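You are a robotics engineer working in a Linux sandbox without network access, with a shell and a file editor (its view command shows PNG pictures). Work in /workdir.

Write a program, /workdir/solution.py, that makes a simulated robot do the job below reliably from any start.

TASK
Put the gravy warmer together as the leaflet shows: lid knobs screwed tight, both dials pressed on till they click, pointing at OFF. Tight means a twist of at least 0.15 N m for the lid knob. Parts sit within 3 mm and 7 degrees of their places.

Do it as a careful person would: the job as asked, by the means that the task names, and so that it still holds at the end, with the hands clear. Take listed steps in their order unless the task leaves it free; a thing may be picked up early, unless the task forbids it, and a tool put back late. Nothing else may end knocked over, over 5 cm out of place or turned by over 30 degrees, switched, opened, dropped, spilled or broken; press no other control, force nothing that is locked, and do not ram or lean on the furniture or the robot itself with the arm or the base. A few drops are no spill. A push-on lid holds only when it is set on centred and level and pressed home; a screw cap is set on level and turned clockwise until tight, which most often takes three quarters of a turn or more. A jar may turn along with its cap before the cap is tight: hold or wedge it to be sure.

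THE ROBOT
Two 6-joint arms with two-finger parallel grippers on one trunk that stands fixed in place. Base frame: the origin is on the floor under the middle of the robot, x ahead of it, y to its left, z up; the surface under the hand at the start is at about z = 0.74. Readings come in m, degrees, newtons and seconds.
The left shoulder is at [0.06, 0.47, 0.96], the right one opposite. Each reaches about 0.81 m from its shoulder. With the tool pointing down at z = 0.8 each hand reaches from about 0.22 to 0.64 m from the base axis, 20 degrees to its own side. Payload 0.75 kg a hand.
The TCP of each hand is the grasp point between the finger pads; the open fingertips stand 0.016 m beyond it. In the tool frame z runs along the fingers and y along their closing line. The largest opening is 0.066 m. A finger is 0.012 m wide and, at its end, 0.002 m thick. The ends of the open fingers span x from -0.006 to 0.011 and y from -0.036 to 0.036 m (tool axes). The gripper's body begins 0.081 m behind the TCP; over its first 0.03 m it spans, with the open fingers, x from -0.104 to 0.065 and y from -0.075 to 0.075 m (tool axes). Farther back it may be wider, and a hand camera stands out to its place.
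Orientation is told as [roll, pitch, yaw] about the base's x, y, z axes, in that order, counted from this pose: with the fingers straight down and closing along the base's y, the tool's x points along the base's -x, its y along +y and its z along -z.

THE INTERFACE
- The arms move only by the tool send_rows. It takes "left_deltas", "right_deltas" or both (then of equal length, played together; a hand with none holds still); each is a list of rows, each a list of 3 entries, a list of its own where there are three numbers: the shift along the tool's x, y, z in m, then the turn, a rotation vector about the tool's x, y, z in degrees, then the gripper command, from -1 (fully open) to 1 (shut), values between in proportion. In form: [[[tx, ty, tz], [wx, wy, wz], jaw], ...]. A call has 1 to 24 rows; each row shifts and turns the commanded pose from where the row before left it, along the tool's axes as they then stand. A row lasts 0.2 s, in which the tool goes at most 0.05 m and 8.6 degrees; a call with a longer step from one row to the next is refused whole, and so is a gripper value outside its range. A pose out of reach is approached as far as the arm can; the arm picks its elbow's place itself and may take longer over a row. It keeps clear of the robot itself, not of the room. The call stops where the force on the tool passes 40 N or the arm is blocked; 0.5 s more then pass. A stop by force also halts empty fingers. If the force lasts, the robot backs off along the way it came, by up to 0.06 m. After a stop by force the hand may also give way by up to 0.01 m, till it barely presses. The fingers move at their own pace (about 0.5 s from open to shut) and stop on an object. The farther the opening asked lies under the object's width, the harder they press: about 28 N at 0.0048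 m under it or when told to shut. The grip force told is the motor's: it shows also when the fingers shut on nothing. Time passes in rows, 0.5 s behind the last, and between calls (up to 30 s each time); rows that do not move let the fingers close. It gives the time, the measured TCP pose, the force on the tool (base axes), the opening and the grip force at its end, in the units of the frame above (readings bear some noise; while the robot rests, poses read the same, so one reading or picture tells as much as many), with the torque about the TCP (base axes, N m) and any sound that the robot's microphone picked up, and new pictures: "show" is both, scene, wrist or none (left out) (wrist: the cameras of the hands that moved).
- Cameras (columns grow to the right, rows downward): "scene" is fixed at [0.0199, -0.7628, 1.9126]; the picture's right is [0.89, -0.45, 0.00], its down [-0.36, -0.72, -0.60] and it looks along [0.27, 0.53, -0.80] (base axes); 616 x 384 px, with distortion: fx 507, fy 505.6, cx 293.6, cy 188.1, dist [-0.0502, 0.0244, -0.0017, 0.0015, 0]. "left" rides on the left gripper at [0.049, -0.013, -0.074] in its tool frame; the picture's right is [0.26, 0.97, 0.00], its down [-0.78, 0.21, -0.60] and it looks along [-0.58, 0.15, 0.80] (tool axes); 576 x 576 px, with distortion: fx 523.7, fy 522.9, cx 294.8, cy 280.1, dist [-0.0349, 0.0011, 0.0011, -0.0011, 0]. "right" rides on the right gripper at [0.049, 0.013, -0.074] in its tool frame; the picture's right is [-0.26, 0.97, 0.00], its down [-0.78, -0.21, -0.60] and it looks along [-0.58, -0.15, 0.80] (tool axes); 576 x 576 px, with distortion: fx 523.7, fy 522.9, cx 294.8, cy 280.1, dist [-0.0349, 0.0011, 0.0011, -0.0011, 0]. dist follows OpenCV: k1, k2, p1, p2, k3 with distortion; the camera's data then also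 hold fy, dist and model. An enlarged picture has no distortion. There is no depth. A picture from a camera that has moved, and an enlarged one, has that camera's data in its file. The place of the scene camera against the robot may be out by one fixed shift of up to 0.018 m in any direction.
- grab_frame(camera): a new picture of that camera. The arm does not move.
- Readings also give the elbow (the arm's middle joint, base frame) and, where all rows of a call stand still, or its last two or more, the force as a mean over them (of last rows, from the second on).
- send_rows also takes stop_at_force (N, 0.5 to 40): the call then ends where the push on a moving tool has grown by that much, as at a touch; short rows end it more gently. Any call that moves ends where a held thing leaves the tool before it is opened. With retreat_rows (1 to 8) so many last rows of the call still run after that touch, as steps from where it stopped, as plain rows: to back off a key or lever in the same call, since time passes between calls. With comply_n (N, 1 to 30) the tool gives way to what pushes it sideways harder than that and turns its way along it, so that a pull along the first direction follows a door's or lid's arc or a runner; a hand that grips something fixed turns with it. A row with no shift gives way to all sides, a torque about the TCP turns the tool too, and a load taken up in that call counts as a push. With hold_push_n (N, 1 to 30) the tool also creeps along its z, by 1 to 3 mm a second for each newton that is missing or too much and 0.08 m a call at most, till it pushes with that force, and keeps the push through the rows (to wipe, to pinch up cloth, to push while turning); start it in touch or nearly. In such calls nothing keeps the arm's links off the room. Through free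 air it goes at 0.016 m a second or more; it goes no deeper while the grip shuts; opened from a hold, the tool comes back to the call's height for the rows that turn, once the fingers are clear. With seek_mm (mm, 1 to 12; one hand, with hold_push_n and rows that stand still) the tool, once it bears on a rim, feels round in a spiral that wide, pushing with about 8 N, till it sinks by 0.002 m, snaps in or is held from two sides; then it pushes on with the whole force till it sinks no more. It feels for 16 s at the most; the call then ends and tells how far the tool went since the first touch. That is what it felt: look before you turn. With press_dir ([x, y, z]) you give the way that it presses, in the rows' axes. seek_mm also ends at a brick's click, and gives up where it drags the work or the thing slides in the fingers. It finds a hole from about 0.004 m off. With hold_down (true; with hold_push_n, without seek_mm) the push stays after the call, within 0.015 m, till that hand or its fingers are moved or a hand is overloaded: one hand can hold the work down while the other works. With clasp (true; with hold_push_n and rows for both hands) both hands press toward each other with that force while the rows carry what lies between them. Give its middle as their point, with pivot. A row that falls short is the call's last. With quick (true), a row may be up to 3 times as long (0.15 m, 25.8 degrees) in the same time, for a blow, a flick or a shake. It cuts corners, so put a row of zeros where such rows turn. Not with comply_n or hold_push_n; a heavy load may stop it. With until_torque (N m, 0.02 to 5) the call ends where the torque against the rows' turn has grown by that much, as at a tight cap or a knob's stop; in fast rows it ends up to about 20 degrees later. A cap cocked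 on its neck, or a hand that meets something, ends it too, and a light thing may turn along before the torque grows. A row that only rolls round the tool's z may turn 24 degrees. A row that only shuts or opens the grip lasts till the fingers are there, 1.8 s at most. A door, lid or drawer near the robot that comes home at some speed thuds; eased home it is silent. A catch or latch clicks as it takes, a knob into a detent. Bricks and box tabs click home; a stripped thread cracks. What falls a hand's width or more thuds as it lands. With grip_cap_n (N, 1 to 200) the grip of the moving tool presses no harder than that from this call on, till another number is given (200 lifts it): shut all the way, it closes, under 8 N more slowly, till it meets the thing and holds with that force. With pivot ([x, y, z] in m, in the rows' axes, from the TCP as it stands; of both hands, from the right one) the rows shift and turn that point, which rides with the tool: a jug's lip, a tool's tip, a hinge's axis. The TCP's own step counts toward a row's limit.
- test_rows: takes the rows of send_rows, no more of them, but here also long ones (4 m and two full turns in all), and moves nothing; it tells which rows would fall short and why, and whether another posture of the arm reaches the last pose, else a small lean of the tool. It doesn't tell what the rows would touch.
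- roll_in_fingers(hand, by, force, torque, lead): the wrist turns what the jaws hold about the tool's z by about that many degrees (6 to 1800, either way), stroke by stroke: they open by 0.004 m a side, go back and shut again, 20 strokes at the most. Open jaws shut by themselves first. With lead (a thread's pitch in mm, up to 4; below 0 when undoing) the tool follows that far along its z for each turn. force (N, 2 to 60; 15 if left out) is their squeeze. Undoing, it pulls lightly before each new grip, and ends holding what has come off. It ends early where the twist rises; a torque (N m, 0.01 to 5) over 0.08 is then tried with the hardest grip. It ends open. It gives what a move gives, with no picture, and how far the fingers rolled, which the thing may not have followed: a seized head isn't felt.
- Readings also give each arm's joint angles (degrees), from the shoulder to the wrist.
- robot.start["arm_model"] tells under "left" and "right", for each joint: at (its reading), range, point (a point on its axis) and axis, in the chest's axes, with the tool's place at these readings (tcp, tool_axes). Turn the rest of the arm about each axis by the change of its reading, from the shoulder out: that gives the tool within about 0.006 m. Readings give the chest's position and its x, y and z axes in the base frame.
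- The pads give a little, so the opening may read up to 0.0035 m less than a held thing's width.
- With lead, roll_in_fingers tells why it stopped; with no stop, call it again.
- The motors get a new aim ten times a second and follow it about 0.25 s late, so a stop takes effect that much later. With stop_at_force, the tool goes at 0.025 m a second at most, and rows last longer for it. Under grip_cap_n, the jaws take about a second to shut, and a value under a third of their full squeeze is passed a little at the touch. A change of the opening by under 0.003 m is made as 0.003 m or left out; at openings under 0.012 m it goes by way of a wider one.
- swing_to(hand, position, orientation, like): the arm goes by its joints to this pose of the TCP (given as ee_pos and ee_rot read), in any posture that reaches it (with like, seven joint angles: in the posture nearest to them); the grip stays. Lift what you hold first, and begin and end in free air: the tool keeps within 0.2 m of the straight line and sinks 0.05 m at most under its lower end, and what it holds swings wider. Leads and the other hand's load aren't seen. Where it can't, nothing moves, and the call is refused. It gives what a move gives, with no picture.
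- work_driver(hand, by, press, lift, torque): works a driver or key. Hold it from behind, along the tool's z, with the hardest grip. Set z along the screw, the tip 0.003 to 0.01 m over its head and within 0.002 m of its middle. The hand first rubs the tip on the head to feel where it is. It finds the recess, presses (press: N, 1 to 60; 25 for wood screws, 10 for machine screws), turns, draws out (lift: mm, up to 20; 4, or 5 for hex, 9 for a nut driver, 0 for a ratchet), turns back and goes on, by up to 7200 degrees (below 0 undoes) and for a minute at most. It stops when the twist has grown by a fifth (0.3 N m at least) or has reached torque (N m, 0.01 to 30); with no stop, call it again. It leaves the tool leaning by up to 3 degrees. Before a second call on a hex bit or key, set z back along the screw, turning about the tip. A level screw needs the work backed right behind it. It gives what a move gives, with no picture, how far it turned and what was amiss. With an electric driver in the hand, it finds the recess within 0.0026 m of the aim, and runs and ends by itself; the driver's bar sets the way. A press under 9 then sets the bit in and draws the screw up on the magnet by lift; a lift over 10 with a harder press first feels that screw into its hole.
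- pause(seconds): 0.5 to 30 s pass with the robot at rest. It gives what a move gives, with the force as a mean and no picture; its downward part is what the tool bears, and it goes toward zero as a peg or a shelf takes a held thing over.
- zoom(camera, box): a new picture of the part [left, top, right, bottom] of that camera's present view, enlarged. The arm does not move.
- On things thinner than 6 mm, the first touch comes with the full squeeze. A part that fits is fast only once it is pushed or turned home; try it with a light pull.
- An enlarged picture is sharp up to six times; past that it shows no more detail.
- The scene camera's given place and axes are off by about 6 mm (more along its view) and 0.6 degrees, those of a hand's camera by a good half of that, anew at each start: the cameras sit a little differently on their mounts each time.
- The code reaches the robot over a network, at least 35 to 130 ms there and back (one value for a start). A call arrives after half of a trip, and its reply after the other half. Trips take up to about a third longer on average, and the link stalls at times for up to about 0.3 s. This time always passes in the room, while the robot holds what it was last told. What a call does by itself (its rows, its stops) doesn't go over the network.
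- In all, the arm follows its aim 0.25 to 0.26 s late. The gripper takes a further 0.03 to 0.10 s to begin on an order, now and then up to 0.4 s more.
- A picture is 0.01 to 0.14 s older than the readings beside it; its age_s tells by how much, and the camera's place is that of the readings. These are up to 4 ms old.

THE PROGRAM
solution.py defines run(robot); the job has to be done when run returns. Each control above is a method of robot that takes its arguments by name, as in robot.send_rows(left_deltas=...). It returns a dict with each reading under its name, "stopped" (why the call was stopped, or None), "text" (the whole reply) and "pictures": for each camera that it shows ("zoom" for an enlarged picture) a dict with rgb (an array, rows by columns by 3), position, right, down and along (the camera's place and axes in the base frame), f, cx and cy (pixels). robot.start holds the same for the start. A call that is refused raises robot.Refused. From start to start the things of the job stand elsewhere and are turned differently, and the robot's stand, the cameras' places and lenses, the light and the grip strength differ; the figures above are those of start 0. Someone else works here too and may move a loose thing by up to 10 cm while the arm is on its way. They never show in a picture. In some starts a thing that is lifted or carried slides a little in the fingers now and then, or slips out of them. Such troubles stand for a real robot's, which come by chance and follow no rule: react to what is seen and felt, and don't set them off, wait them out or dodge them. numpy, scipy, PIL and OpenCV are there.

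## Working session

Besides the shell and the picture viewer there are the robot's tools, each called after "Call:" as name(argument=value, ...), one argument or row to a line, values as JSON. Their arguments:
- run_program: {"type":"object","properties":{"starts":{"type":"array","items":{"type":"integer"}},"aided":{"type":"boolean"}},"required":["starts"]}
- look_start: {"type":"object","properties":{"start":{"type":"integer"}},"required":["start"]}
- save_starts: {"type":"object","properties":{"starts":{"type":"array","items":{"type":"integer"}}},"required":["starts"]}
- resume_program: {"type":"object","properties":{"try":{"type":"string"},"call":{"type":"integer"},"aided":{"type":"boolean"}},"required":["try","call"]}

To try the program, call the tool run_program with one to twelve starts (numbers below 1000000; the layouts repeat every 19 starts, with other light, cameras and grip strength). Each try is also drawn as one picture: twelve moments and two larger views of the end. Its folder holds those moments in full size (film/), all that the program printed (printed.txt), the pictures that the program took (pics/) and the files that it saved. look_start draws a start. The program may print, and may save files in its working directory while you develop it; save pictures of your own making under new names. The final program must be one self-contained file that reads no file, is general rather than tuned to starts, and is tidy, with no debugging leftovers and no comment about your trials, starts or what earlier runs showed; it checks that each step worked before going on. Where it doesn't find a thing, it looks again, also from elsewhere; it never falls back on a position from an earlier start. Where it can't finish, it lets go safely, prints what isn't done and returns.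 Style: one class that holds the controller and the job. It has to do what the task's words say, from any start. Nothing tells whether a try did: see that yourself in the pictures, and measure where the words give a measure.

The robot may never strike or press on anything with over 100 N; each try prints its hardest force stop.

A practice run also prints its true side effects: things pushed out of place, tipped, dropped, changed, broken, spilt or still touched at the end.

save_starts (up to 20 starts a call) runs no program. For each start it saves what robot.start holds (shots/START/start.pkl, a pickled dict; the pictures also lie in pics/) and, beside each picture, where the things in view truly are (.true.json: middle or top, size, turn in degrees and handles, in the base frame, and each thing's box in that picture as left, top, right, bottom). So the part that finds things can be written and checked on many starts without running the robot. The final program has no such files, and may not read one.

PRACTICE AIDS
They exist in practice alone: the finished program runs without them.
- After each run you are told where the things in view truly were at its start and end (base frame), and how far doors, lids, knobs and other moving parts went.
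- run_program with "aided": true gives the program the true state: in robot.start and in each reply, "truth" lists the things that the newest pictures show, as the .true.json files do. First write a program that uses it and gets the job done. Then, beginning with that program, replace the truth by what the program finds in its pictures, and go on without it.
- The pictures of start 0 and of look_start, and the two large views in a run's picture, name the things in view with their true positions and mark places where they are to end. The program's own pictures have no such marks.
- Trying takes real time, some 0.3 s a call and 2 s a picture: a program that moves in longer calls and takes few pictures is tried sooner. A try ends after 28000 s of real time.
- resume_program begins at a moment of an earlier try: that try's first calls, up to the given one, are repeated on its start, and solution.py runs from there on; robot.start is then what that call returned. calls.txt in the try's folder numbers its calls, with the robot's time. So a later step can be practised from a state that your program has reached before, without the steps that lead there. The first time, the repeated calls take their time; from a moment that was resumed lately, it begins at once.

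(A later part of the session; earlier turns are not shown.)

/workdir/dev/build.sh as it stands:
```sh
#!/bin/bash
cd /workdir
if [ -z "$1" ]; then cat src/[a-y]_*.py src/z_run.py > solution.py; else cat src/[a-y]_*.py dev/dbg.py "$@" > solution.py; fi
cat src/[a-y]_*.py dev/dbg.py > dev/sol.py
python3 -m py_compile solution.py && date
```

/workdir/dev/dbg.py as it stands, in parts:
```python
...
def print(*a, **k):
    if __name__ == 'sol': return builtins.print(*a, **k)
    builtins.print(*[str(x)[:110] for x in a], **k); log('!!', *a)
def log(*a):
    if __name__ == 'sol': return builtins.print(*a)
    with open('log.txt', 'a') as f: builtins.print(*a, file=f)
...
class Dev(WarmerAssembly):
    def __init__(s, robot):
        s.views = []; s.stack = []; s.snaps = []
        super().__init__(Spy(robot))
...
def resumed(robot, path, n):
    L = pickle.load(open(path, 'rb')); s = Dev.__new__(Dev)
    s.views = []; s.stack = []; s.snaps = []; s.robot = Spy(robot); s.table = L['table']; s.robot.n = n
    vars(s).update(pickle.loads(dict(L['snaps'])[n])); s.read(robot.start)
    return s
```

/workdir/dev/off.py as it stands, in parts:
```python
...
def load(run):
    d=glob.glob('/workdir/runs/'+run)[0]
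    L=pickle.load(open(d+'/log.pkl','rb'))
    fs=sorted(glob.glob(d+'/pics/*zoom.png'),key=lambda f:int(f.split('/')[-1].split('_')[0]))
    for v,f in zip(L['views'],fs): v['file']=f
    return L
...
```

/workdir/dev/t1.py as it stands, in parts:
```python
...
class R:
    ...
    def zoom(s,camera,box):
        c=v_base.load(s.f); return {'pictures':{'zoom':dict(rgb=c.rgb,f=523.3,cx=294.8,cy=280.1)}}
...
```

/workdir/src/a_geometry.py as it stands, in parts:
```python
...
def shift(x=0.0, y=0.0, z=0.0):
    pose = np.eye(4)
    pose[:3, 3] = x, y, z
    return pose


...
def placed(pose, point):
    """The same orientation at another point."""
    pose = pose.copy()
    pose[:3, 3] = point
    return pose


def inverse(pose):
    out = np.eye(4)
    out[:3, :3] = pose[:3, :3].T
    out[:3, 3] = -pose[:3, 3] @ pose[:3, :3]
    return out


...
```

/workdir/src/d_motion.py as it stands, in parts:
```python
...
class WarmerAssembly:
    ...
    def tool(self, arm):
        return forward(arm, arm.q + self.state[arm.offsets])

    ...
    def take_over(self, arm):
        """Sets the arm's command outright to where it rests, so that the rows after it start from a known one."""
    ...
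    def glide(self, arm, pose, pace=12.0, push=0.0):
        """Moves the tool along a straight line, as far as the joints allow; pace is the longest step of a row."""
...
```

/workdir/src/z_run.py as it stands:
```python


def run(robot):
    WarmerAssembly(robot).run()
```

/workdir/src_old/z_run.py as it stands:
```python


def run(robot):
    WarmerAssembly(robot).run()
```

View /workdir/v/a.png

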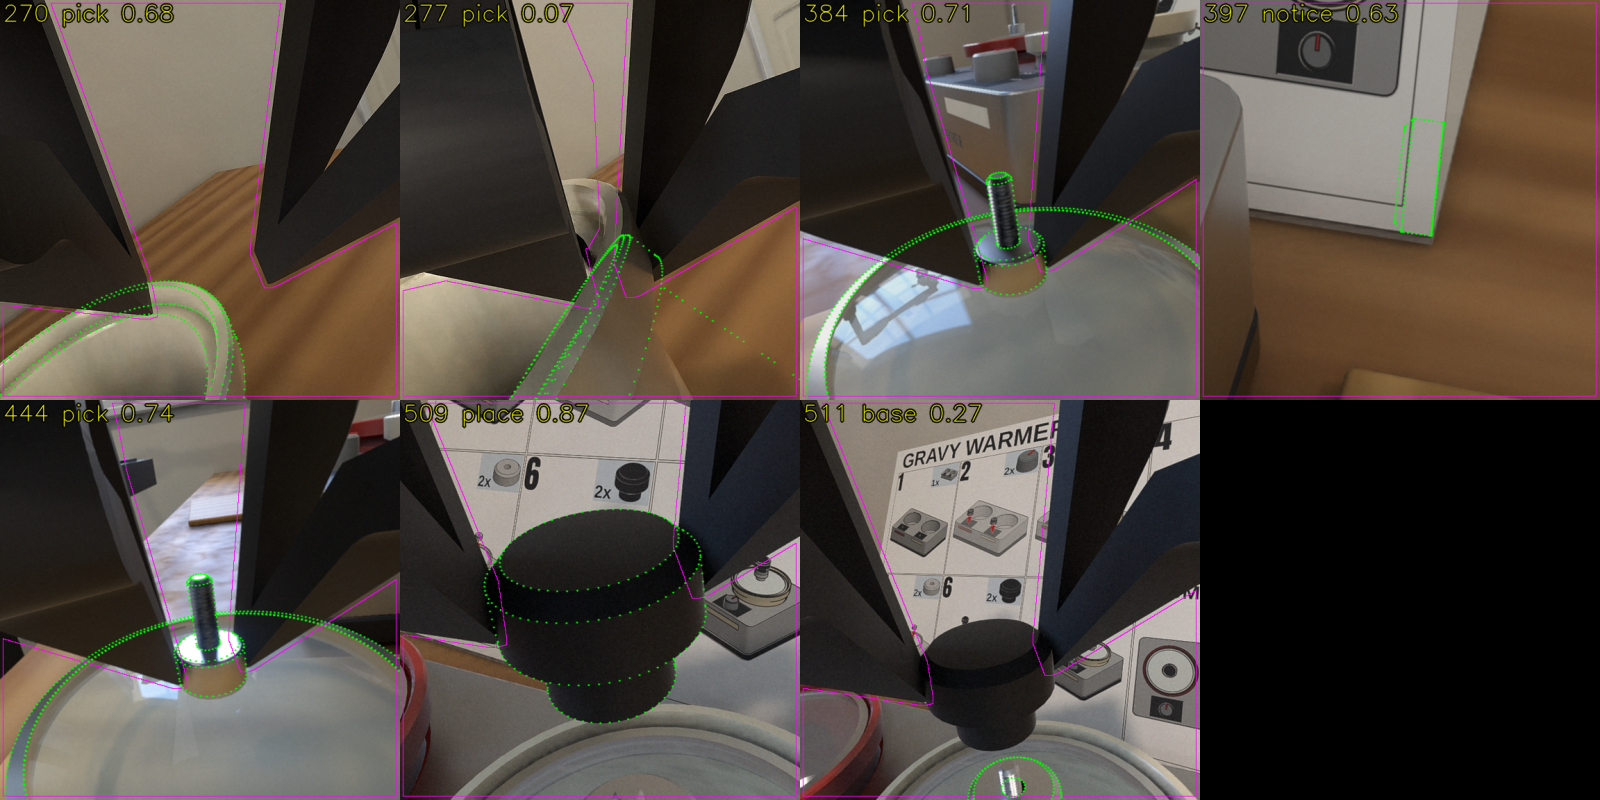

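```bash
cd /workdir && cat > dev/yblock.py <<'EOF'
def run(robot):
    L = pickle.load(open('/workdir/runs/023_start140/log.pkl', 'rb'))
    n = max(k for k, _ in L['snaps'] if k <= 277)
    j = resumed(robot, '/workdir/runs/023_start140/log.pkl', n); arm = j.arms[1]
    d = [v for v in L['views'] if v['n'] == 277][0]
    crock = j.parts[3]; crock.pose = [p for p in d['parts']][3]['pose']; j.state = d['state']
    arm.load, arm.hold, arm.jaw = crock, inverse(j.tool(arm)) @ crock.pose, 1.0
    j.take_over(arm)
    cv2.imwrite('s0.png', robot.zoom(camera='scene', box=[230, 40, 530, 260])['pictures']['zoom']['rgb'][..., ::-1])
    for k in range(7):
        try: j.glide(arm, shift(z=14) @ j.tool(arm), 5)
        except Setback as e: builtins.print(str(e)[:90])
        builtins.print(j.tool(arm)[:3, 3], arm.q[:3], (arm.command - arm.q)[:3], arm.force)
    cv2.imwrite('s1.png', robot.zoom(camera='scene', box=[230, 40, 530, 260])['pictures']['zoom']['rgb'][..., ::-1])
    for pace in (10, 15, 22, 30):
        j.glide(arm, placed(j.tool(arm), np.r_[j.tool(arm)[:2, 3], 830]), 8)
        try: j.glide(arm, shift(z=90) @ j.tool(arm), pace)
        except Setback as e: builtins.print(str(e)[:90])
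        builtins.print(pace, j.tool(arm)[:3, 3], arm.q[:3], (arm.command - arm.q)[:3], arm.force)
EOF
dev/build.sh dev/yblock.py
```

```text
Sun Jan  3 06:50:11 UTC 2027
```

Call:
resume_program(
  try="023_start140",
  call=277,
  aided=true,
)

```text
start 140: the program crashed; ended at 421 s after 3 calls; force stops 0; side effects: warm crock cream is still touched; picture: runs/024_start140/film.png
truly, at the start (base frame, m): gravy warmer middle [0.463, 0.108, 0.786], turned -13.0 degrees; red crock middle [0.555, 0.387, 0.79], turned -90.0 degrees; crock lid middle [0.398, 0.425, 0.772], turned 95.0 degrees; knob collar middle [0.555, 0.503, 0.757], turned -90.0 degrees; cream crock middle [0.62, -0.202, 0.786], turned 170.0 degrees; crock lid middle [0.354, -0.141, 0.772], turned -48.0 degrees; knob collar middle [0.617, -0.311, 0.745], turned -49.0 degrees; lid knob middle [0.504, 0.529, 0.765], turned -35.0 degrees; heat dial middle [0.393, 0.548, 0.755], turned 82.0 degrees; lid knob middle [0.419, -0.259, 0.765], turned -151.0 degrees; heat dial middle [0.307, -0.256, 0.761], turned -112.0 degrees; right crock board middle [0.445, -0.175, 0.746], turned -92.0 degrees
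truly, at the end (base frame, m): gravy warmer middle [0.463, 0.108, 0.786], turned -13.0 degrees; red crock middle [0.555, 0.387, 0.79], turned -90.0 degrees; crock lid middle [0.398, 0.425, 0.772], turned 95.0 degrees; knob collar middle [0.555, 0.503, 0.757], turned -90.0 degrees; cream crock middle [0.705, -0.217, 0.805], turned 176.0 degrees; crock lid middle [0.354, -0.141, 0.772], turned -48.0 degrees; knob collar middle [0.617, -0.311, 0.745], turned -49.0 degrees; lid knob middle [0.504, 0.529, 0.765], turned -35.0 degrees; heat dial middle [0.374, 0.056, 0.831], turned -13.0 degrees; lid knob middle [0.419, -0.259, 0.765], turned -151.0 degrees; heat dial middle [0.521, 0.022, 0.831], turned -14.0 degrees; right crock board middle [0.445, -0.175, 0.746], turned -92.0 degrees; blue napkin middle [0.496, -0.49, 0.759], its own corners [[0.532, -0.385, 0.741], [0.586, -0.497, 0.741], [0.407, -0.571, 0.742], [0.48, -0.5, 0.784]], 24% lying open; left crock board middle [0.48, 0.425, 0.746], turned -90.0 degrees; warmer leaflet middle [0.784, 0.138, 0.873], turned -90.0 degrees
Traceback (most recent call last):
  File "solution.py", line 1826, in run
    try: j.glide(arm, shift(z=14) @ j.tool(arm), 5)
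         ~~~~~~~^^^^^^^^^^^^^^^^^^^^^^^^^^^^^^^^^^^
  File "solution.py", line 1774, in glide
    if s.stack[-1] in ('place', 'press_home', 'put_down'): s.say('glide', apply(s.tool(arm), FINGERTIPS) - apply(pose, FINGERTIPS), 'F', arm.force.round(), 'e%d' % arm.q[2])
       ~~~~~~~^^^^
IndexError: list index out of range
```

```bash
cd /workdir && sed -i 's/s.views = \[\]; s.stack = \[\]; s.snaps = \[\]/s.views = []; s.stack = [""]; s.snaps = []/' dev/dbg.py && dev/build.sh dev/yblock.py
```

```text
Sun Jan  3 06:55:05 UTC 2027
```

Call:
resume_program(
  try="023_start140",
  call=277,
  aided=true,
)

```text
start 140: the program ran to its end; ended at 457 s after 20 calls; force stops 0; side effects: warm crock cream is still touched; picture: runs/025_start140/film.png
truly, at the start (base frame, m): gravy warmer middle [0.463, 0.108, 0.786], turned -13.0 degrees; red crock middle [0.555, 0.387, 0.79], turned -90.0 degrees; crock lid middle [0.398, 0.425, 0.772], turned 95.0 degrees; knob collar middle [0.555, 0.503, 0.757], turned -90.0 degrees; cream crock middle [0.62, -0.202, 0.786], turned 170.0 degrees; crock lid middle [0.354, -0.141, 0.772], turned -48.0 degrees; knob collar middle [0.617, -0.311, 0.745], turned -49.0 degrees; lid knob middle [0.504, 0.529, 0.765], turned -35.0 degrees; heat dial middle [0.393, 0.548, 0.755], turned 82.0 degrees; lid knob middle [0.419, -0.259, 0.765], turned -151.0 degrees; heat dial middle [0.307, -0.256, 0.761], turned -112.0 degrees; right crock board middle [0.445, -0.175, 0.746], turned -92.0 degrees
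truly, at the end (base frame, m): gravy warmer middle [0.463, 0.108, 0.786], turned -13.0 degrees; red crock middle [0.555, 0.387, 0.79], turned -90.0 degrees; crock lid middle [0.398, 0.425, 0.772], turned 95.0 degrees; knob collar middle [0.555, 0.503, 0.757], turned -90.0 degrees; cream crock middle [0.673, -0.237, 0.808], turned 178.0 degrees; crock lid middle [0.354, -0.141, 0.772], turned -48.0 degrees; knob collar middle [0.617, -0.311, 0.745], turned -49.0 degrees; lid knob middle [0.504, 0.529, 0.765], turned -35.0 degrees; heat dial middle [0.374, 0.056, 0.831], turned -13.0 degrees; lid knob middle [0.419, -0.259, 0.765], turned -151.0 degrees; heat dial middle [0.521, 0.022, 0.831], turned -14.0 degrees; right crock board middle [0.445, -0.175, 0.746], turned -92.0 degrees; blue napkin middle [0.496, -0.49, 0.759], its own corners [[0.532, -0.385, 0.741], [0.586, -0.497, 0.741], [0.407, -0.571, 0.742], [0.48, -0.5, 0.784]], 24% lying open; left crock board middle [0.48, 0.425, 0.746], turned -90.0 degrees; warmer leaflet middle [0.784, 0.138, 0.873], turned -90.0 degrees
[ 676.4 -274.1  836.3] [26.7 48.4 67.6] [-0.  -4.1 -0.7] [  3.7   2.  -11.5]
[ 675.5 -274.5  844.4] [26.7 47.6 67.2] [-0.  -4.2 -0.8] [  1.5   0.6 -10.8]
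[ 674.2 -275.3  852.1] [26.7 46.9 66.8] [-0.  -4.2 -0.9] [  0.9   1.2 -11.6]
[ 674.  -275.4  860.5] [26.7 46.3 66. ] [-0.  -4.3 -0.6] [  2.7   0.7 -11.4]
[ 673.6 -275.7  871. ] [26.7 45.5 65.2] [-0.  -4.  -0.7] [  5.4   2.7 -10.7]
[ 673.6 -275.5  880.2] [26.7 44.8 64.4] [-0.  -4.1 -0.9] [  7.    3.5 -10.4]
[ 673.6 -275.2  888. ] [26.7 44.5 63.3] [-0.  -4.3 -0.6] [  1.9   1.1 -10.6]
10 [ 671.5 -277.   910.2] [26.6 42.6 62.2] [-0.  -3.7 -1.7] [  1.8   0.8 -10.7]
15 [ 668.6 -278.6  908.3] [26.7 42.5 62.5] [-0.1 -4.2 -0.9] [  2.5   0.7 -10.7]
the right arm was stopped: stopped in row 8 (right hand): the arm was blocked; the command
22 [ 662.4 -283.   853.1] [26.7 47.6 62.4] [-0.  -2.2 -0.6] [-2.1 -1.7 -3.5]
the right arm was stopped: stopped in row 6 (right hand): the arm was blocked; the command
30 [ 655.7 -287.1  851. ] [26.6 49.  58.8] [-0.  -2.2 -0.5] [-3.1 -1.5 -5. ]
```

```bash
cd /workdir && python3 -c "
import cv2,numpy as np
cv2.imwrite('v/a.png',np.hstack([cv2.imread('runs/025_start140/s%d.png'%k) for k in (0,1)]))"
```

```text
(no output)
```

View /workdir/v/a.png

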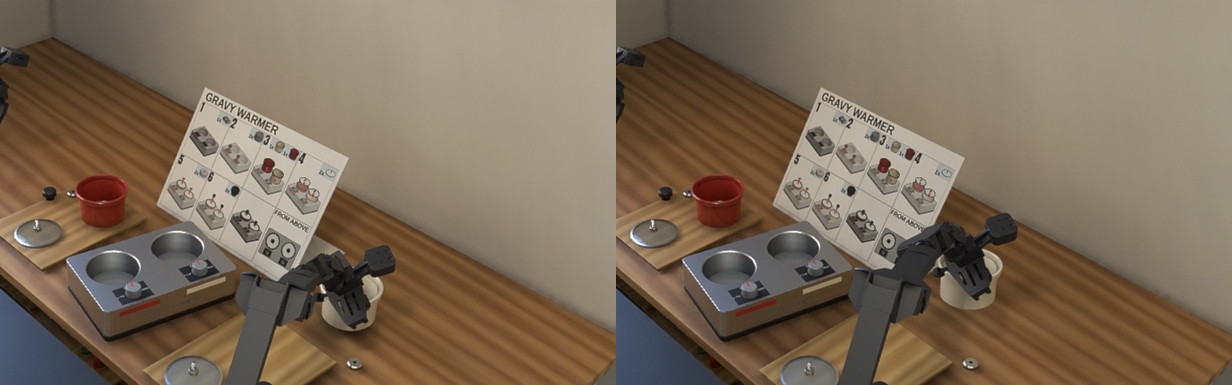

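```bash
cd /workdir && f() { sed -E 's/\[ +/[/g; s/ +/ /g' | cut -c1-135; }; for s in 139 146 135; do echo == $s; grep -E "offsets|> centre|> screw|> inspect" runs/023_start$s/log.txt | uniq | awk '/inspect/{a=$4} /centre/{printf "C "} /screw/{printf "\n%s: ",$4} /offsets/{ if($1!=l){l=$1; $1="";$2=""; printf "%s%s ",substr(a,1,1),$0}}' | sed -E 's/\[ +/[/g; s/ +/ /g'; echo; done; n=$(grep "> centre" runs/023_start139/log.txt | sed -n 2p | cut -d' ' -f1); dev/lg 139 $n $((n+45)) | f
```

```text
== 139

knob1: r [0. 1.9] [-0.2 1. ] r [0.2 1.3] [-0.8 -0.7] r [1.3 0.6] [0.4 1.2] r [1. -0.] [0.3 0.5] 
knob0: l [-0.9 0.1] [-3.3 1.7] r [0.1 1. ] [0.3 -0.8] r [-0.6 1.7] [-1. 2.5] C r [0.4 1.5] [0.5 -0.2] 
knob0: r [0.2 1.2] [0.2 -0.6] C r [0.8 2.1] [0.9 1.7] C r [0.8 1. ] [0.7 0.1] 
knob1: r [-1.9 -1.4] [-2.7 -1.1] C r [3.1 2.8] [4. 3.3] C r [0.2 0.8] [-1.7 -0.4] C r [1.5 2.2] [0.5 1.8] C 
== 146

knob1: r [0.2 -0.4] [-1.5 -2.1] r [-0.1 0.1] [-0.4 0.1] r [-0.4 1.4] [-1.7 1.2] C r [0.4 2.2] [0.1 1.1] C r [1.8 0.8] [0.7 -0.8] 
knob0: l [1.4 -1.4] [1.4 -0.3] l [1.7 -1.5] [-0.8 -1.1] l [2.6 0.1] [2.8 0.8] C l [1. -1.2] [-0.3 -1.1] 
knob0: l [1. -0.7] [-0.3 -0.6] 
knob1: r [0.9 0. ] [-0.3 -1.6] C r [2.2 1.8] [1. 1.] C r [1. 0.5] [0. -0.6] 
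== 135

knob0: l [2.3 -2.1] [2.1 -2.5] l [2.3 -0.9] [2.2 1.5] l [1.3 -1.4] [-0.9 -1.6] l [0.5 -1.6] [0. -1.9] C l [1.1 -1.6] [0.3 -0.7] 
knob1: r [0.9 -0.3] [-1. -0.8] r [1.2 -0.1] [0.1 0. ] r [-0.5 0.8] [-1.3 2.3] C r [-0.2 0.7] [0.1 0.7] 
knob0: r [0. -0.7] [-1.1 -1.6] C l [1.5 -2.6] [1.4 -0.5] C l [1. -0.9] [0.7 0.4] 
knob1: r [-0.6 0.5] [-0.3 0.5] 
1047 m knob 0.82/210 d [-0.2 -0.3 -1.2] tilt 0.1 w [-74. 22.9 46.3] T [-3. -6.9 1.7] 0 5.0
1047 > screw_down knob0 t=1602
1047 offsets [0.2 1.2] [0.2 -0.6]
1047 > centre knob0 t=1602
1047 offsets [0.2 1.2] [0.2 -0.6]
1052 m knob 0.75/177 d [0.5 -0.9 1.8] tilt 0.2 w [-73.6 22. 48.1] T [-3.6 -6. -0.] 0 5.0
1054 m knob 0.76/197 d [0.2 -0. 0.3] tilt 0.2 w [-73.5 21.9 48.4] T [-3.7 -6. -0.3] 0 5.0
1054 settle 0 [-0.1 1.3 1.] [-0.1 1.3 1.]
1055 m knob 0.76/197 d [0. -0. -0.] tilt 0.2 w [-73.4 21.9 48.4] T [-3.7 -6. -0.3] 0 5.0
1056 settle 1 [-0.2 1.3 1.] [0. 1.1 0.9]
1058 closed 32.4
1059 m knob 0.79/153 d [0.1 -0.2 0.2] tilt 0.3 w [-73.4 21.7 48.6] T [-3.8 -5.8 -0.5] 0 5.0
1060 settle 1 [0.2 -1.8 0.] [0.3 -0.1 0.7]
1063 m knob 0.75/197 d [0.2 2.2 -0.4] tilt 0.2 w [-72.8 23.8 48.2] T [-3. -6. -0.2] 0 6.0
1064 m knob 0.76/197 d [0. 0. -0.] tilt 0.2 w [-72.7 23.8 48.2] T [-3. -6.1 -0.2] 0 6.0
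1066 settle 2 [0.6 0.1 2.] [0.3 0.4 0.7]
1068 closed 32.4
1069 m knob 0.81/154 d [0.1 -0.5 0.2] tilt 0.2 w [-72.8 23.3 48.4] T [-3.1 -5.6 -0.3] 0 6.0
1072 settle 3 [0.8 0.6 0.] [0.6 0.5 -0.]
1075 m knob 0.73/200 d [0.3 -0.1 0.1] tilt 0.2 w [-72.5 23.1 48.5] T [-3.4 -5.4 -0.4] 0 5.0
1076 m knob 0.77/200 d [0. -0. -0.] tilt 0.2 w [-72.5 23.1 48.5] T [-3.4 -5.4 -0.4] 0 5.0
1076 settle 0 [0.5 -0.1 -0.] [0.5 -0.1 -0.]
1078 closed 32.4
1079 m knob 0.82/152 d [0.5 -0.7 0.3] tilt 0.3 w [-72.2 22.3 48.7] T [-2.9 -5.7 -0.7] 0 5.0
1082 settle 3 [1.6 -0.6 0.] [0.7 0.2 -0.2]
1085 m knob 0.82/201 d [-0.9 0.7 -0.5] tilt 0.3 w [-72.8 23.2 48.2] T [-3.1 -5.5 -0.2] 0 6.0
1090 > inspect right knob0 t=1645
1092 learn True 0.94/225 [-0.1 0.3 -0. 0.]
```

```bash
cd /workdir && ls && wc -l src/*.py && cat dev/build.sh && cat src/a_geometry.py src/b_vision.py
```

```text
__pycache__
dev
pics
runs
shots
solution.py
src
src_old
start0
v
  213 src/a_geometry.py
  252 src/b_vision.py
  180 src/c_things.py
  277 src/d_motion.py
  259 src/e_looking.py
  236 src/f_handling.py
  293 src/g_job.py
    4 src/z_run.py
 1714 total
#!/bin/bash
cd /workdir
if [ -z "$1" ]; then cat src/[a-y]_*.py src/z_run.py > solution.py; else cat src/[a-y]_*.py dev/dbg.py "$@" > solution.py; fi
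cat src/[a-y]_*.py dev/dbg.py > dev/sol.py
python3 -m py_compile solution.py && date
"""Puts the gravy warmer together in the leaflet's order: dials, crocks, lids, collars, knobs.

Lengths are millimetres, angles degrees, and a pose is a 4 x 4 matrix. Everything is found with the
hand cameras by fitting edge models; the warmer's top is the landmark that calibrates both arms.
"""
from contextlib import suppress
from itertools import product
from types import SimpleNamespace as Record

import cv2
import numpy as np
from scipy import ndimage
from scipy.spatial.transform import Rotation

# ---------------------------------------------------------------- geometry

UP = np.array([0.0, 0.0, 1.0])
norm = np.linalg.norm


def unit(v):
    return v / np.maximum(norm(v, axis=-1, keepdims=True), 1e-12)


def wrap(angle):
    return (angle + 180.0) % 360.0 - 180.0


def heading(v):
    return np.degrees(np.arctan2(v[1], v[0]))


def angle_between(a, b):
    return np.degrees(np.arccos(np.clip(unit(a) @ unit(b), -1, 1)))


def shift(x=0.0, y=0.0, z=0.0):
    pose = np.eye(4)
    pose[:3, 3] = x, y, z
    return pose


def turn(x=0.0, y=0.0, z=0.0):
    """The pose that turns by the rotation vector (x, y, z)."""
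    pose = np.eye(4)
    pose[:3, :3] = cv2.Rodrigues(np.radians([float(x), float(y), float(z)]))[0]
    return pose


def twist(v):
    """The pose of a six-vector: rotation vector, then shift."""
    return placed(turn(*v[:3]), v[3:])


def untwist(pose):
    return np.r_[np.degrees(Rotation.from_matrix(pose[:3, :3]).as_rotvec()), pose[:3, 3]]


def placed(pose, point):
    """The same orientation at another point."""
    pose = pose.copy()
    pose[:3, 3] = point
    return pose


def inverse(pose):
    out = np.eye(4)
    out[:3, :3] = pose[:3, :3].T
    out[:3, 3] = -pose[:3, 3] @ pose[:3, :3]
    return out


def apply(pose, points):
    return np.asarray(points) @ pose[:3, :3].T + pose[:3, 3]


def apply_each(poses, points):
    return points @ poses[:, :3, :3].transpose(0, 2, 1) + poses[:, None, :3, 3]


def tilt(pose):
    return angle_between(pose[:3, 2], UP)


def blend(a, b, share):
    """The pose part way along the straight line from a to b."""
    return a @ twist(untwist(inverse(a) @ b) * share)


def aligned(pose, axis):
    """The pose, tipped about its origin the shortest way until its z lies along the axis."""
    hinge = np.cross(pose[:3, 2], axis)
    hinge = unit(hinge) if norm(hinge) > 1e-9 else pose[:3, 0]
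    return placed(turn(*hinge * angle_between(pose[:3, 2], axis)) @ pose, pose[:3, 3])


def eased(rows):
    """Shares of a way that start and end gently, with steps no longer than one part in so many rows."""
    shares = np.linspace(0, 1, max(2, int(np.ceil(rows * 1.5))) + 1)[1:]
    return shares ** 2 * (3 - 2 * shares)


def jacobian(function, at, step=1e-2):
    base = function(at)
    return np.array([(function(at + d) - base) / step for d in np.eye(len(at)) * step]).T


# ---------------------------------------------------------------- arm and hand

UPPER_ARM, FOREARM, HAND = (59.6, 0.0, 300.0), 300.0, 199.7
JOINT_LOW = np.array([-120.0, -60.0, 30.0, -150.0, 14.0, -168.0])
JOINT_HIGH = np.array([120.0, 67.0, 150.0, 150.0, 120.0, 168.0])
JOINT_STIFFNESS = np.array([2.8, 4.3, 6.3, 1.0, 2.4, 1.0])      # N m per degree
CART_HALF = np.array([180.0, 900.0, 825.0])                     # the robot's body, about the base's origin
OPENING = 66.0
FINGERTIPS = np.array([2.1, 0.0, 16.1])
FINGERS_DOWN = np.diag([-1.0, 1.0, -1.0, 1.0])

# One finger in the tool frame, y counted outward from its gripping face.
FINGER_OUTLINE = np.array([[14.6, 19.7, -23.2], [7.06, 1.7, 16.1], [7.06, 0, 16.1], [-2.9, 0, 16.1], [-30.5, 7.6, -60]])
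FINGER_SOLIDS = (
    np.array([[7.06, 0, 16.1], [7.06, 1.7, 16.1], [-2.9, 0, 16.1], [-2.9, 1.7, 16.1], [17.9, 5.6, -40],
              [17.9, 27.4, -40], [-30.5, 7.6, -60], [-30.5, 30, -60], [18, 7.6, -60], [18, 30, -60]]),
    np.array([[x, y, z] for y in (6.0, 25.0) for x, z in ((18, -38), (26, -46), (29, -53), (28, -61), (12, -61))]))

# The rest of the hand as boxes (x, y and z ranges): rail, camera, cable housing, motor.
HAND_BOXES = (((-18, 24), (-75, 75), (-100, -62)), ((40, 66), (-28, 28), (-98, -72)),
              ((-104, -18), (-25, 25), (-125, -81)), ((-32, 32), (-36, 36), (-230, -100)))


def links(arm, q):
    """The frames at the six joints and the tool's pose."""
    waist = shift(*arm.shoulder) @ turn(z=q[0])
    shoulder = waist @ turn(y=q[1])
    elbow = shoulder @ shift(*UPPER_ARM) @ turn(y=q[2])
    forearm = elbow @ shift(z=FOREARM) @ turn(z=q[3])
    wrist = forearm @ turn(y=q[4])
    flange = wrist @ turn(z=q[5])
    return waist, shoulder, elbow, forearm, wrist, flange, flange @ shift(z=HAND)


def forward(arm, q):
    return links(arm, q)[-1]


def joints_for(arm, poses):
    """The joint angles that give tool poses, elbow up and wrist bent down; beyond its reach the arm points there."""
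    x, y, z = np.moveaxis(poses[..., :3, 3] - HAND * poses[..., :3, 2] - arm.shoulder, -1, 0)
    reach, upper = np.clip(np.sqrt(x * x + y * y + z * z), 100, 604), norm(UPPER_ARM)
    crank = np.arctan2(UPPER_ARM[0], UPPER_ARM[2])
    rise = np.arccos((reach ** 2 + upper ** 2 - FOREARM ** 2) / (2 * reach * upper))
    bend = np.arccos((reach ** 2 - upper ** 2 - FOREARM ** 2) / (2 * upper * FOREARM))
    waist, shoulder, elbow = np.arctan2(y, x), np.arctan2(np.hypot(x, y), z) - rise - crank, bend + crank
    m = Rotation.from_euler('zy', -np.stack([waist, shoulder + elbow], -1)).as_matrix() @ poses[..., :3, :3]
    return np.degrees(np.stack([waist, shoulder, elbow, np.arctan2(m[..., 1, 2], m[..., 0, 2]),
                                np.arccos(np.clip(m[..., 2, 2], -1, 1)), np.arctan2(m[..., 2, 1], -m[..., 2, 0])], -1))


def rows_between(arm, start, end):
    """How many rows it takes at least to move all joints evenly from some angles to others."""
    poses = [forward(arm, q) for q in np.linspace(start, end, 6)]
    steps = np.array([untwist(inverse(a) @ b) for a, b in zip(poses, poses[1:])])
    return max(norm(steps[:, :3], axis=1).sum() / 7.5, norm(steps[:, 3:], axis=1).sum() / 42, abs(end - start).max() / 9)


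def motion_per_joint(arm, q, point):
    """Columns: how the tool turns and a point on it shifts for one degree of each joint."""
    frames = links(arm, q)[:6]
    axes = np.array([f[:3, k] for f, k in zip(frames, (2, 1, 1, 2, 1, 2))])
    levers = point - np.array([f[:3, 3] for f in frames])
    return np.r_[axes.T, np.radians(np.cross(axes, levers)).T]


def friction_band(q):
    """How far each joint's command leads its reading: the middle of the band in which it sticks, and half its width."""
    angles = np.radians([q[1] + 11.2, q[1] + q[2], q[3], q[4]])
    (upper, fore, roll, pitch), (_, fore_cos, roll_cos, pitch_cos) = np.sin(angles), np.cos(angles)
    load = 0.82 * upper + 0.5 * fore + 0.1 * (fore * pitch_cos + fore_cos * pitch * roll_cos)
    droop = fore_cos * pitch + fore * pitch_cos * roll_cos
    return (np.array([0.0, -0.45 - load, -0.33, 0.8 * fore * pitch * roll, -0.03 - 0.4 * droop, 0.0]),
            np.array([0.13, 0.15 + load, 0.5, 0.18, 0.2, 0.22]))


def hand_pose(azimuth, lean, point=(0, 0, 0)):
    """The tool with a level closing line, its fingers leaning from straight down toward the azimuth."""
    return shift(*point) @ turn(z=azimuth) @ turn(y=-lean) @ FINGERS_DOWN


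def backed(tool):
    """The pose from which the hand closes in on a grasp, and to which it draws back."""
    return shift(z=18) @ tool @ shift(z=-38)


def finger_points(points, side, width):
    return (points + [0, width / 2, 0]) * [1, side, 1]


def hand_points(width):
    """Points spread over the hand at this opening."""
    finger = np.array([[x, y, 16.1 - up] for up in (0, 6, 14, 26, 40, 56, 76)
                       for x in (-2.9 - 0.36 * up, 7.1 + 0.2 * up) for y in (0.1 * up, min(30, 1.7 + 0.46 * up))])
    boxes = [list(product(*[np.linspace(low, high, (high - low) // 28 + 2) for low, high in box])) for box in HAND_BOXES]
    return np.vstack([finger_points(finger, side, width) for side in (1, -1)] + boxes)


def strain(q):
    """The cost of postures near the joints' limits or with a stretched elbow; infinite beyond the limits."""
    room = np.minimum(q - JOINT_LOW, JOINT_HIGH - q) / [15, 12, 15, 50, 20, 20]
    stretch = np.tan(np.radians(101 - np.clip(q[..., 2], 20, 101))) ** 2
    cost = 3 * (np.maximum(0, 1 - room) ** 2).sum(-1) + 0.8 * stretch + (q[..., 5] / 200) ** 2
    return np.where(room.min(-1) > 0.1, cost, np.inf)


# ---------------------------------------------------------------- pictures and edge models
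# An edge model is an array with one row for each sample: a point, then the edge's direction there.

FRAME = 576
DIRECTIONS = 12


def polyline(corners, spacing):
    rows = []
    for a, b in zip(np.asarray(corners[:-1], float), np.asarray(corners[1:], float)):
        count = max(1, round(norm(b - a) / spacing))
        shares = (np.arange(count)[:, None] + 0.5) / count
        rows.append(np.c_[a + shares * (b - a), np.tile(unit(b - a), (count, 1))])
    return np.vstack(rows)


def circle(radius, z, count):
    a = (np.arange(count) + 0.5) * 2 * np.pi / count
    return np.c_[radius * np.cos(a), radius * np.sin(a), np.full(count, z), -np.sin(a), np.cos(a), np.zeros(count)]


def moved(pose, edges):
    return np.c_[apply(pose, edges[:, :3]), edges[:, 3:] @ pose[:3, :3].T]


def to_pixels(view, local):
    return local[..., :2] / np.maximum(local[..., 2:], 3.0) * view.focal + view.centre


def project(view, points):
    return to_pixels(view, apply(inverse(view.pose), points))


def on_plane(view, pixels, point, normal=UP):
    """Where the rays through pixels meet a plane."""
    rays = np.insert((np.asarray(pixels, float) - view.centre) / view.focal, 2, 1.0, axis=-1) @ view.pose[:3, :3].T
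    eye = view.pose[:3, 3]
    return eye + rays * ((point - eye) @ normal / (rays @ normal))[..., None]


def sample(image, pixels):
    pixels = np.asarray(pixels, np.float32)
    grid = pixels if pixels.ndim == 3 else pixels[None]
    values = cv2.remap(image, grid, None, cv2.INTER_LINEAR)
    return values if pixels.ndim == 3 else values[0]


def hull_mask(view, points):
    mask = np.zeros(view.rgb.shape[:2], np.uint8)
    cv2.fillConvexPoly(mask, cv2.convexHull(np.clip(project(view, points), -2e4, 2e4).round().astype(np.int32)), 1)
    return mask


def prepare_edges(view):
    """Adds the colour gradients and, for each edge direction, the distance to the nearest such edge in pixel thirds."""
    smooth = cv2.GaussianBlur(np.sqrt(view.rgb.astype(np.float32) + 4), (0, 0), 1.1)
    dx, dy = cv2.Sobel(smooth, -1, 1, 0) / 8, cv2.Sobel(smooth, -1, 0, 1) / 8
    xx, yy, xy = (dx * dx).sum(2), (dy * dy).sum(2), (dx * dy).sum(2)
    strength = np.sqrt(np.hypot(xx - yy, 2 * xy))
    normal = np.arctan2(2 * xy, xx - yy) / 2
    view.gradient = np.dstack([xx - yy, 2 * xy]) * view.clear[..., None]
    view.faint = max(0.045, 3.0 * np.percentile(strength[::3, ::3], 35))
    grid = np.dstack(np.meshgrid(*map(np.arange, strength.shape[::-1])))
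    step = np.dstack([np.cos(normal), np.sin(normal)])
    ridge = (strength >= sample(strength, grid + step)) & (strength >= sample(strength, grid - step))
    flank = np.minimum(sample(strength, grid + 3 * step), sample(strength, grid - 3 * step))
    ridge &= (strength - flank > view.faint) & (view.clear > 0)
    count, labels, stats, _ = cv2.connectedComponentsWithStats(ridge.astype(np.uint8))
    ridge &= stats[labels, cv2.CC_STAT_AREA] >= 7
    bins = normal * DIRECTIONS / np.pi
    layers = (ridge & (abs((bins - k + DIRECTIONS / 2) % DIRECTIONS - DIRECTIONS / 2) < 1.3) for k in range(DIRECTIONS))
    view.distance = np.array([cv2.convertScaleAbs(cv2.distanceTransform(np.uint8(~layer), cv2.DIST_L2, 3).clip(0, 85), alpha=3)
                              for layer in layers])
    return view


def seen_edges(view, pose, edges):
    """Of a posed edge model: the samples in clear view, their pixels, normals and pixel shifts per twist."""
    local = inverse(view.pose) @ pose
    points = apply(local, edges[:, :3])
    pixels = to_pixels(view, points)
    along = unit(to_pixels(view, points + 0.01 * edges[:, 3:] @ local[:3, :3].T) - pixels)
    moves = np.concatenate([np.radians(np.cross(np.eye(3)[:, None], edges[None, :, :3])),
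                            np.repeat(np.eye(3)[:, None], len(edges), axis=1)]) @ local[:3, :3].T
    slopes = (to_pixels(view, points + 0.01 * moves) - pixels) * 100
    clear = (sample(view.clear, pixels) > 0) & (points[:, 2] > 10)
    return Record(pixels=pixels, normals=along[:, ::-1] * [-1, 1], slopes=slopes, clear=clear)


def search_pose(view, model, pose, spread, rng, tries=2500):
    """Coarse to fine random search for the pose at which a model lies on the picture's edges.

    model(eye) gives the edges seen from a point of its own frame; spread is the covariance of the twist.
    """
    edges = model(apply(inverse(pose), view.pose[:3, 3]))
    seen = seen_edges(view, pose, edges)
    if seen.clear.sum() < 12:
        return pose
    across = np.einsum('kni,ni->nk', seen.slopes, seen.normals)[seen.clear]
    effect, prior = across.T @ across / len(across), np.linalg.inv(spread)
    extent = np.sqrt(np.trace(effect @ spread))
    near = np.flatnonzero((abs(seen.pixels - FRAME / 2) < FRAME / 2 + extent).all(1))
    near = near[::max(1, round(len(near) / 140))]
    points = edges[near, :3].astype(np.float32)
    bins = np.round(np.arctan2(*seen.normals[near].T[::-1]) * DIRECTIONS / np.pi).astype(int) % DIRECTIONS
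    local = (inverse(view.pose) @ pose).astype(np.float32)
    best, step, blur = np.zeros((1, 6)), spread * 1.5, max(2.0, 0.55 * extent)
    while True:
        noise = rng.standard_normal((tries, 6)) @ np.linalg.cholesky(step).T
        twists = np.r_[best, best[rng.integers(len(best), size=tries)] + noise]
        turns = local[:3, :3] @ Rotation.from_rotvec(np.radians(twists[:, :3])).as_matrix().astype(np.float32)
        cloud = points @ turns.transpose(0, 2, 1) + apply(local, twists[:, None, 3:].astype(np.float32))
        u, v = np.clip(to_pixels(view, cloud) + 0.5, 0, FRAME - 1).astype(np.int32).transpose(2, 0, 1)
        close = np.where(view.clear[v, u] > 0, np.maximum(0, 1 - view.distance[bins, v, u] / np.float32(4.8 * blur)), 0.25)
        score = close.sum(1) / max(12, seen.clear[near].sum()) - 0.004 * np.einsum('ni,ij,nj->n', twists, prior, twists)
        best = twists[np.argsort(-score)[:24]]
        if blur < 1.3:
            return pose @ twist(best[0])
        step, blur, tries = np.linalg.inv(prior + effect * 9 / blur ** 2), blur * 0.66, 700


def edge_offsets(view, seen, reach):
    """For each sample, the offset along its normal to the nearest edge of its direction (nan where there is none)."""
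    steps = np.arange(-reach - 1, reach + 1.1, 0.5)
    gradient = sample(view.gradient, seen.pixels[:, None] + steps[:, None] * seen.normals[:, None])
    nx, ny = seen.normals.T[..., None]
    strength = np.sqrt(np.maximum(0, gradient[..., 0] * (nx * nx - ny * ny) + gradient[..., 1] * 2 * nx * ny))
    square = strength ** 2 > 0.7 * norm(gradient, axis=2)
    strength = ndimage.gaussian_filter1d(strength, 0.8, axis=1)
    before, here, after = strength[:, :-2], strength[:, 1:-1], strength[:, 2:]
    peak = (here > before) & (here >= after) & (here > view.faint * 1.2) & square[:, 1:-1] & seen.clear[:, None]
    offsets = steps[1:-1] + 0.25 * (after - before) / np.maximum(2 * here - before - after, 1e-9)
    pick = np.where(peak, abs(offsets) - 0.3 * np.log(here + 1e-9), np.inf).argmin(1)
    rows = np.arange(len(pick))
    return np.where(peak[rows, pick], offsets[rows, pick], np.nan), here[rows, pick] / view.faint


def refine_pose(view, model, pose, expected, spread):
    """Least squares on the edges of a view, with a prior.

    The match is the share of samples that lie on an edge; it is less where those of one direction all fail to.
    """
    prior = np.linalg.inv(spread)
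    for reach in (3.0, 3.0, 2.0, 2.0, 1.5):
        seen = seen_edges(view, pose, model(apply(inverse(pose), view.pose[:3, 3])))
        offsets, strength = edge_offsets(view, seen, reach)
        found, hit = ~np.isnan(offsets), abs(offsets) < 1.0
        across, offsets = np.einsum('kni,ni->nk', seen.slopes, seen.normals)[found], offsets[found]
        trust = np.minimum(1, strength[found] / 4) / (1 + (2.5 * offsets / reach) ** 2) ** 2
        trust *= 160 / max(40, trust.sum())
        weight = prior + across.T @ (across * trust[:, None])
        pull = prior @ untwist(inverse(pose) @ expected) + across.T @ (trust * offsets)
        pose = pose @ twist(np.linalg.solve(weight, pull))
    share, facing = hit.sum() / max(seen.clear.sum(), 30), (circle(1, 0, 12)[:, :2] @ seen.normals.T) ** 4
    worst = ((facing @ hit + 3 * share) / (facing @ seen.clear + 3)).min()
    return Record(pose=pose, spread=np.linalg.inv(weight), match=min(share, 2 * worst), hits=hit.sum(),
                  count=seen.clear.sum())


def fit_pose(view, model, expected, spread, rng, rounds=1):
    fits = [refine_pose(view, model, search_pose(view, model, expected, spread, rng), expected, spread)
            for _ in range(rounds)]
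    return max(fits, key=lambda fit: fit.hits)


def variances(*deviations):
    return np.diag(np.square(np.array(deviations, float)))


def level_grid(z, low, high, cell):
    """The cells' places of a map of the level plane z."""
    return np.dstack(np.meshgrid(np.arange(low[0], high[0], cell), np.arange(low[1], high[1], cell), [z]))


def rectangles(value, weight, places, half, step):
    """Poses of rectangles that are lower in value than their surround, on a weighted map from above; best first."""
    cell, found = places[0, 1, 0] - places[0, 0, 0], []
    layers = np.dstack([value * weight, weight]).astype(np.float32)
    size, (a, b) = value.shape[::-1], np.round(half[:2] / cell).astype(int)
    for yaw in range(0, 180, step):
        warp = cv2.getRotationMatrix2D((size[0] / 2, size[1] / 2), yaw, 1)
        turned, score = cv2.warpAffine(layers, warp, size), 0
        for axis, reach, strip in ((1, a, (3, 2 * b - 5)), (0, b, (2 * a - 5, 3))):
            strips = cv2.blur(turned, strip)
            strips[..., 0] /= np.maximum(strips[..., 1], 1e-3)
            for side in (1, -1):
                outer, inner = (np.roll(strips, side * (reach + extra), axis) for extra in (2, -2))
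                contrast = (outer - inner)[..., 0] * np.minimum(outer, inner)[..., 1]
                score = score + np.sqrt(np.maximum(0, contrast))
        _, best, _, at = cv2.minMaxLoc(score)
        column, row = cv2.invertAffineTransform(warp) @ np.r_[at, 1]
        found.append((best, shift(*places[0, 0] + [column * cell, row * cell, 0]) @ turn(z=yaw)))
    return [pose for _, pose in sorted(found, key=lambda item: -item[0])]


# ---------------------------------------------------------------- solids

def box_gap(pose, half, points):
    """How far points are from a box; negative inside."""
    beyond = abs(apply(inverse(pose), points)) - half
    return norm(np.maximum(beyond, 0), axis=-1) + np.minimum(beyond.max(-1), 0)


def lathe(*profile):
    """A body of revolution about z from its (radius, height) outline, given from the bottom's middle outward."""
    profile = np.array(profile, float)
    radius, height = profile.max(0)
    solid = np.zeros((int(height * 5) + 3, int(radius * 5) + 3), np.uint8)
    cv2.fillPoly(solid, [np.round(profile * 5 + [0, 1]).astype(np.int32)], 1)
    gaps = (ndimage.distance_transform_edt(1 - solid) - ndimage.distance_transform_edt(solid)) / 5
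    return Record(profile=profile, radius=radius, height=height, middle=UP * height / 2, gaps=gaps,
                  size=np.hypot(2 * radius, height), normals=unit(np.diff(profile, axis=0))[:, ::-1] * [1, -1])


def lathe_gap(shape, points):
    """Roughly how far points in a body's own frame are from it; negative inside."""
    out, up = np.hypot(points[..., 0], points[..., 1]) * 5, points[..., 2] * 5 + 1
    column, row = np.minimum(out, shape.gaps.shape[1] - 1), np.clip(up, 0, len(shape.gaps) - 1)
    near, beyond = shape.gaps[(row + 0.5).astype(int), (column + 0.5).astype(int)], np.hypot(out - column, up - row) / 5
    return np.where(beyond > 0, np.hypot(near, beyond), near)


def cage(shape, pose, margin=0.0):
    """Points on the body, or that far round it."""
    rings = [circle(r + margin, z + np.sign(z - shape.height / 2) * margin, 12) for r, z in shape.profile]
    return apply(pose, np.vstack(rings)[:, :3])


def screened(shape, points, eye):
    """Which points the body hides from the eye, all in its own frame."""
    rays = unit(eye - points)
    start = np.maximum(0, ((shape.middle - points) * rays).sum(1) - shape.size / 2)
    steps = start[:, None] + np.linspace(0.06, 1, 60) ** 2 * shape.size
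    return (lathe_gap(shape, points[:, None] + steps[..., None] * rays[:, None]) < -0.3).any(1)


def outline(shape, eye):
    """The edge model of a body of revolution: its creases and contours as the eye sees them."""
    rows, spacing = [], min(shape.radius / 12, norm(eye - shape.middle) / 60)
    for k, ((r, z), (r_next, z_next), (out, up)) in enumerate(zip(shape.profile, shape.profile[1:], shape.normals)):
        if r > 0:
            ring = circle(r, z, int(max(20, 2 * np.pi * r / spacing)))
            facing = shape.normals[[k - 1, k]] @ [ring[:, :2] @ eye[:2] / r - r, np.full(len(ring), eye[2] - z)]
            rows.append(ring[(facing[0] * facing[1] < 0) | (shape.normals[k - 1] @ shape.normals[k] < 0.88)])
        cosine = (r + up * (z - eye[2]) / out) / (norm(eye[:2]) + 1e-9) if out > 0.05 else 2
        if abs(cosine) < 1:
            line = polyline([[r, 0, z], [r_next, 0, z_next]], min(spacing, 0.4 * r + 0.1))
            rows += [moved(turn(z=heading(eye) + side * np.degrees(np.arccos(cosine))), line) for side in (1, -1)]
    edges = np.vstack(rows)
    return edges[~screened(shape, edges[:, :3], eye)]
```

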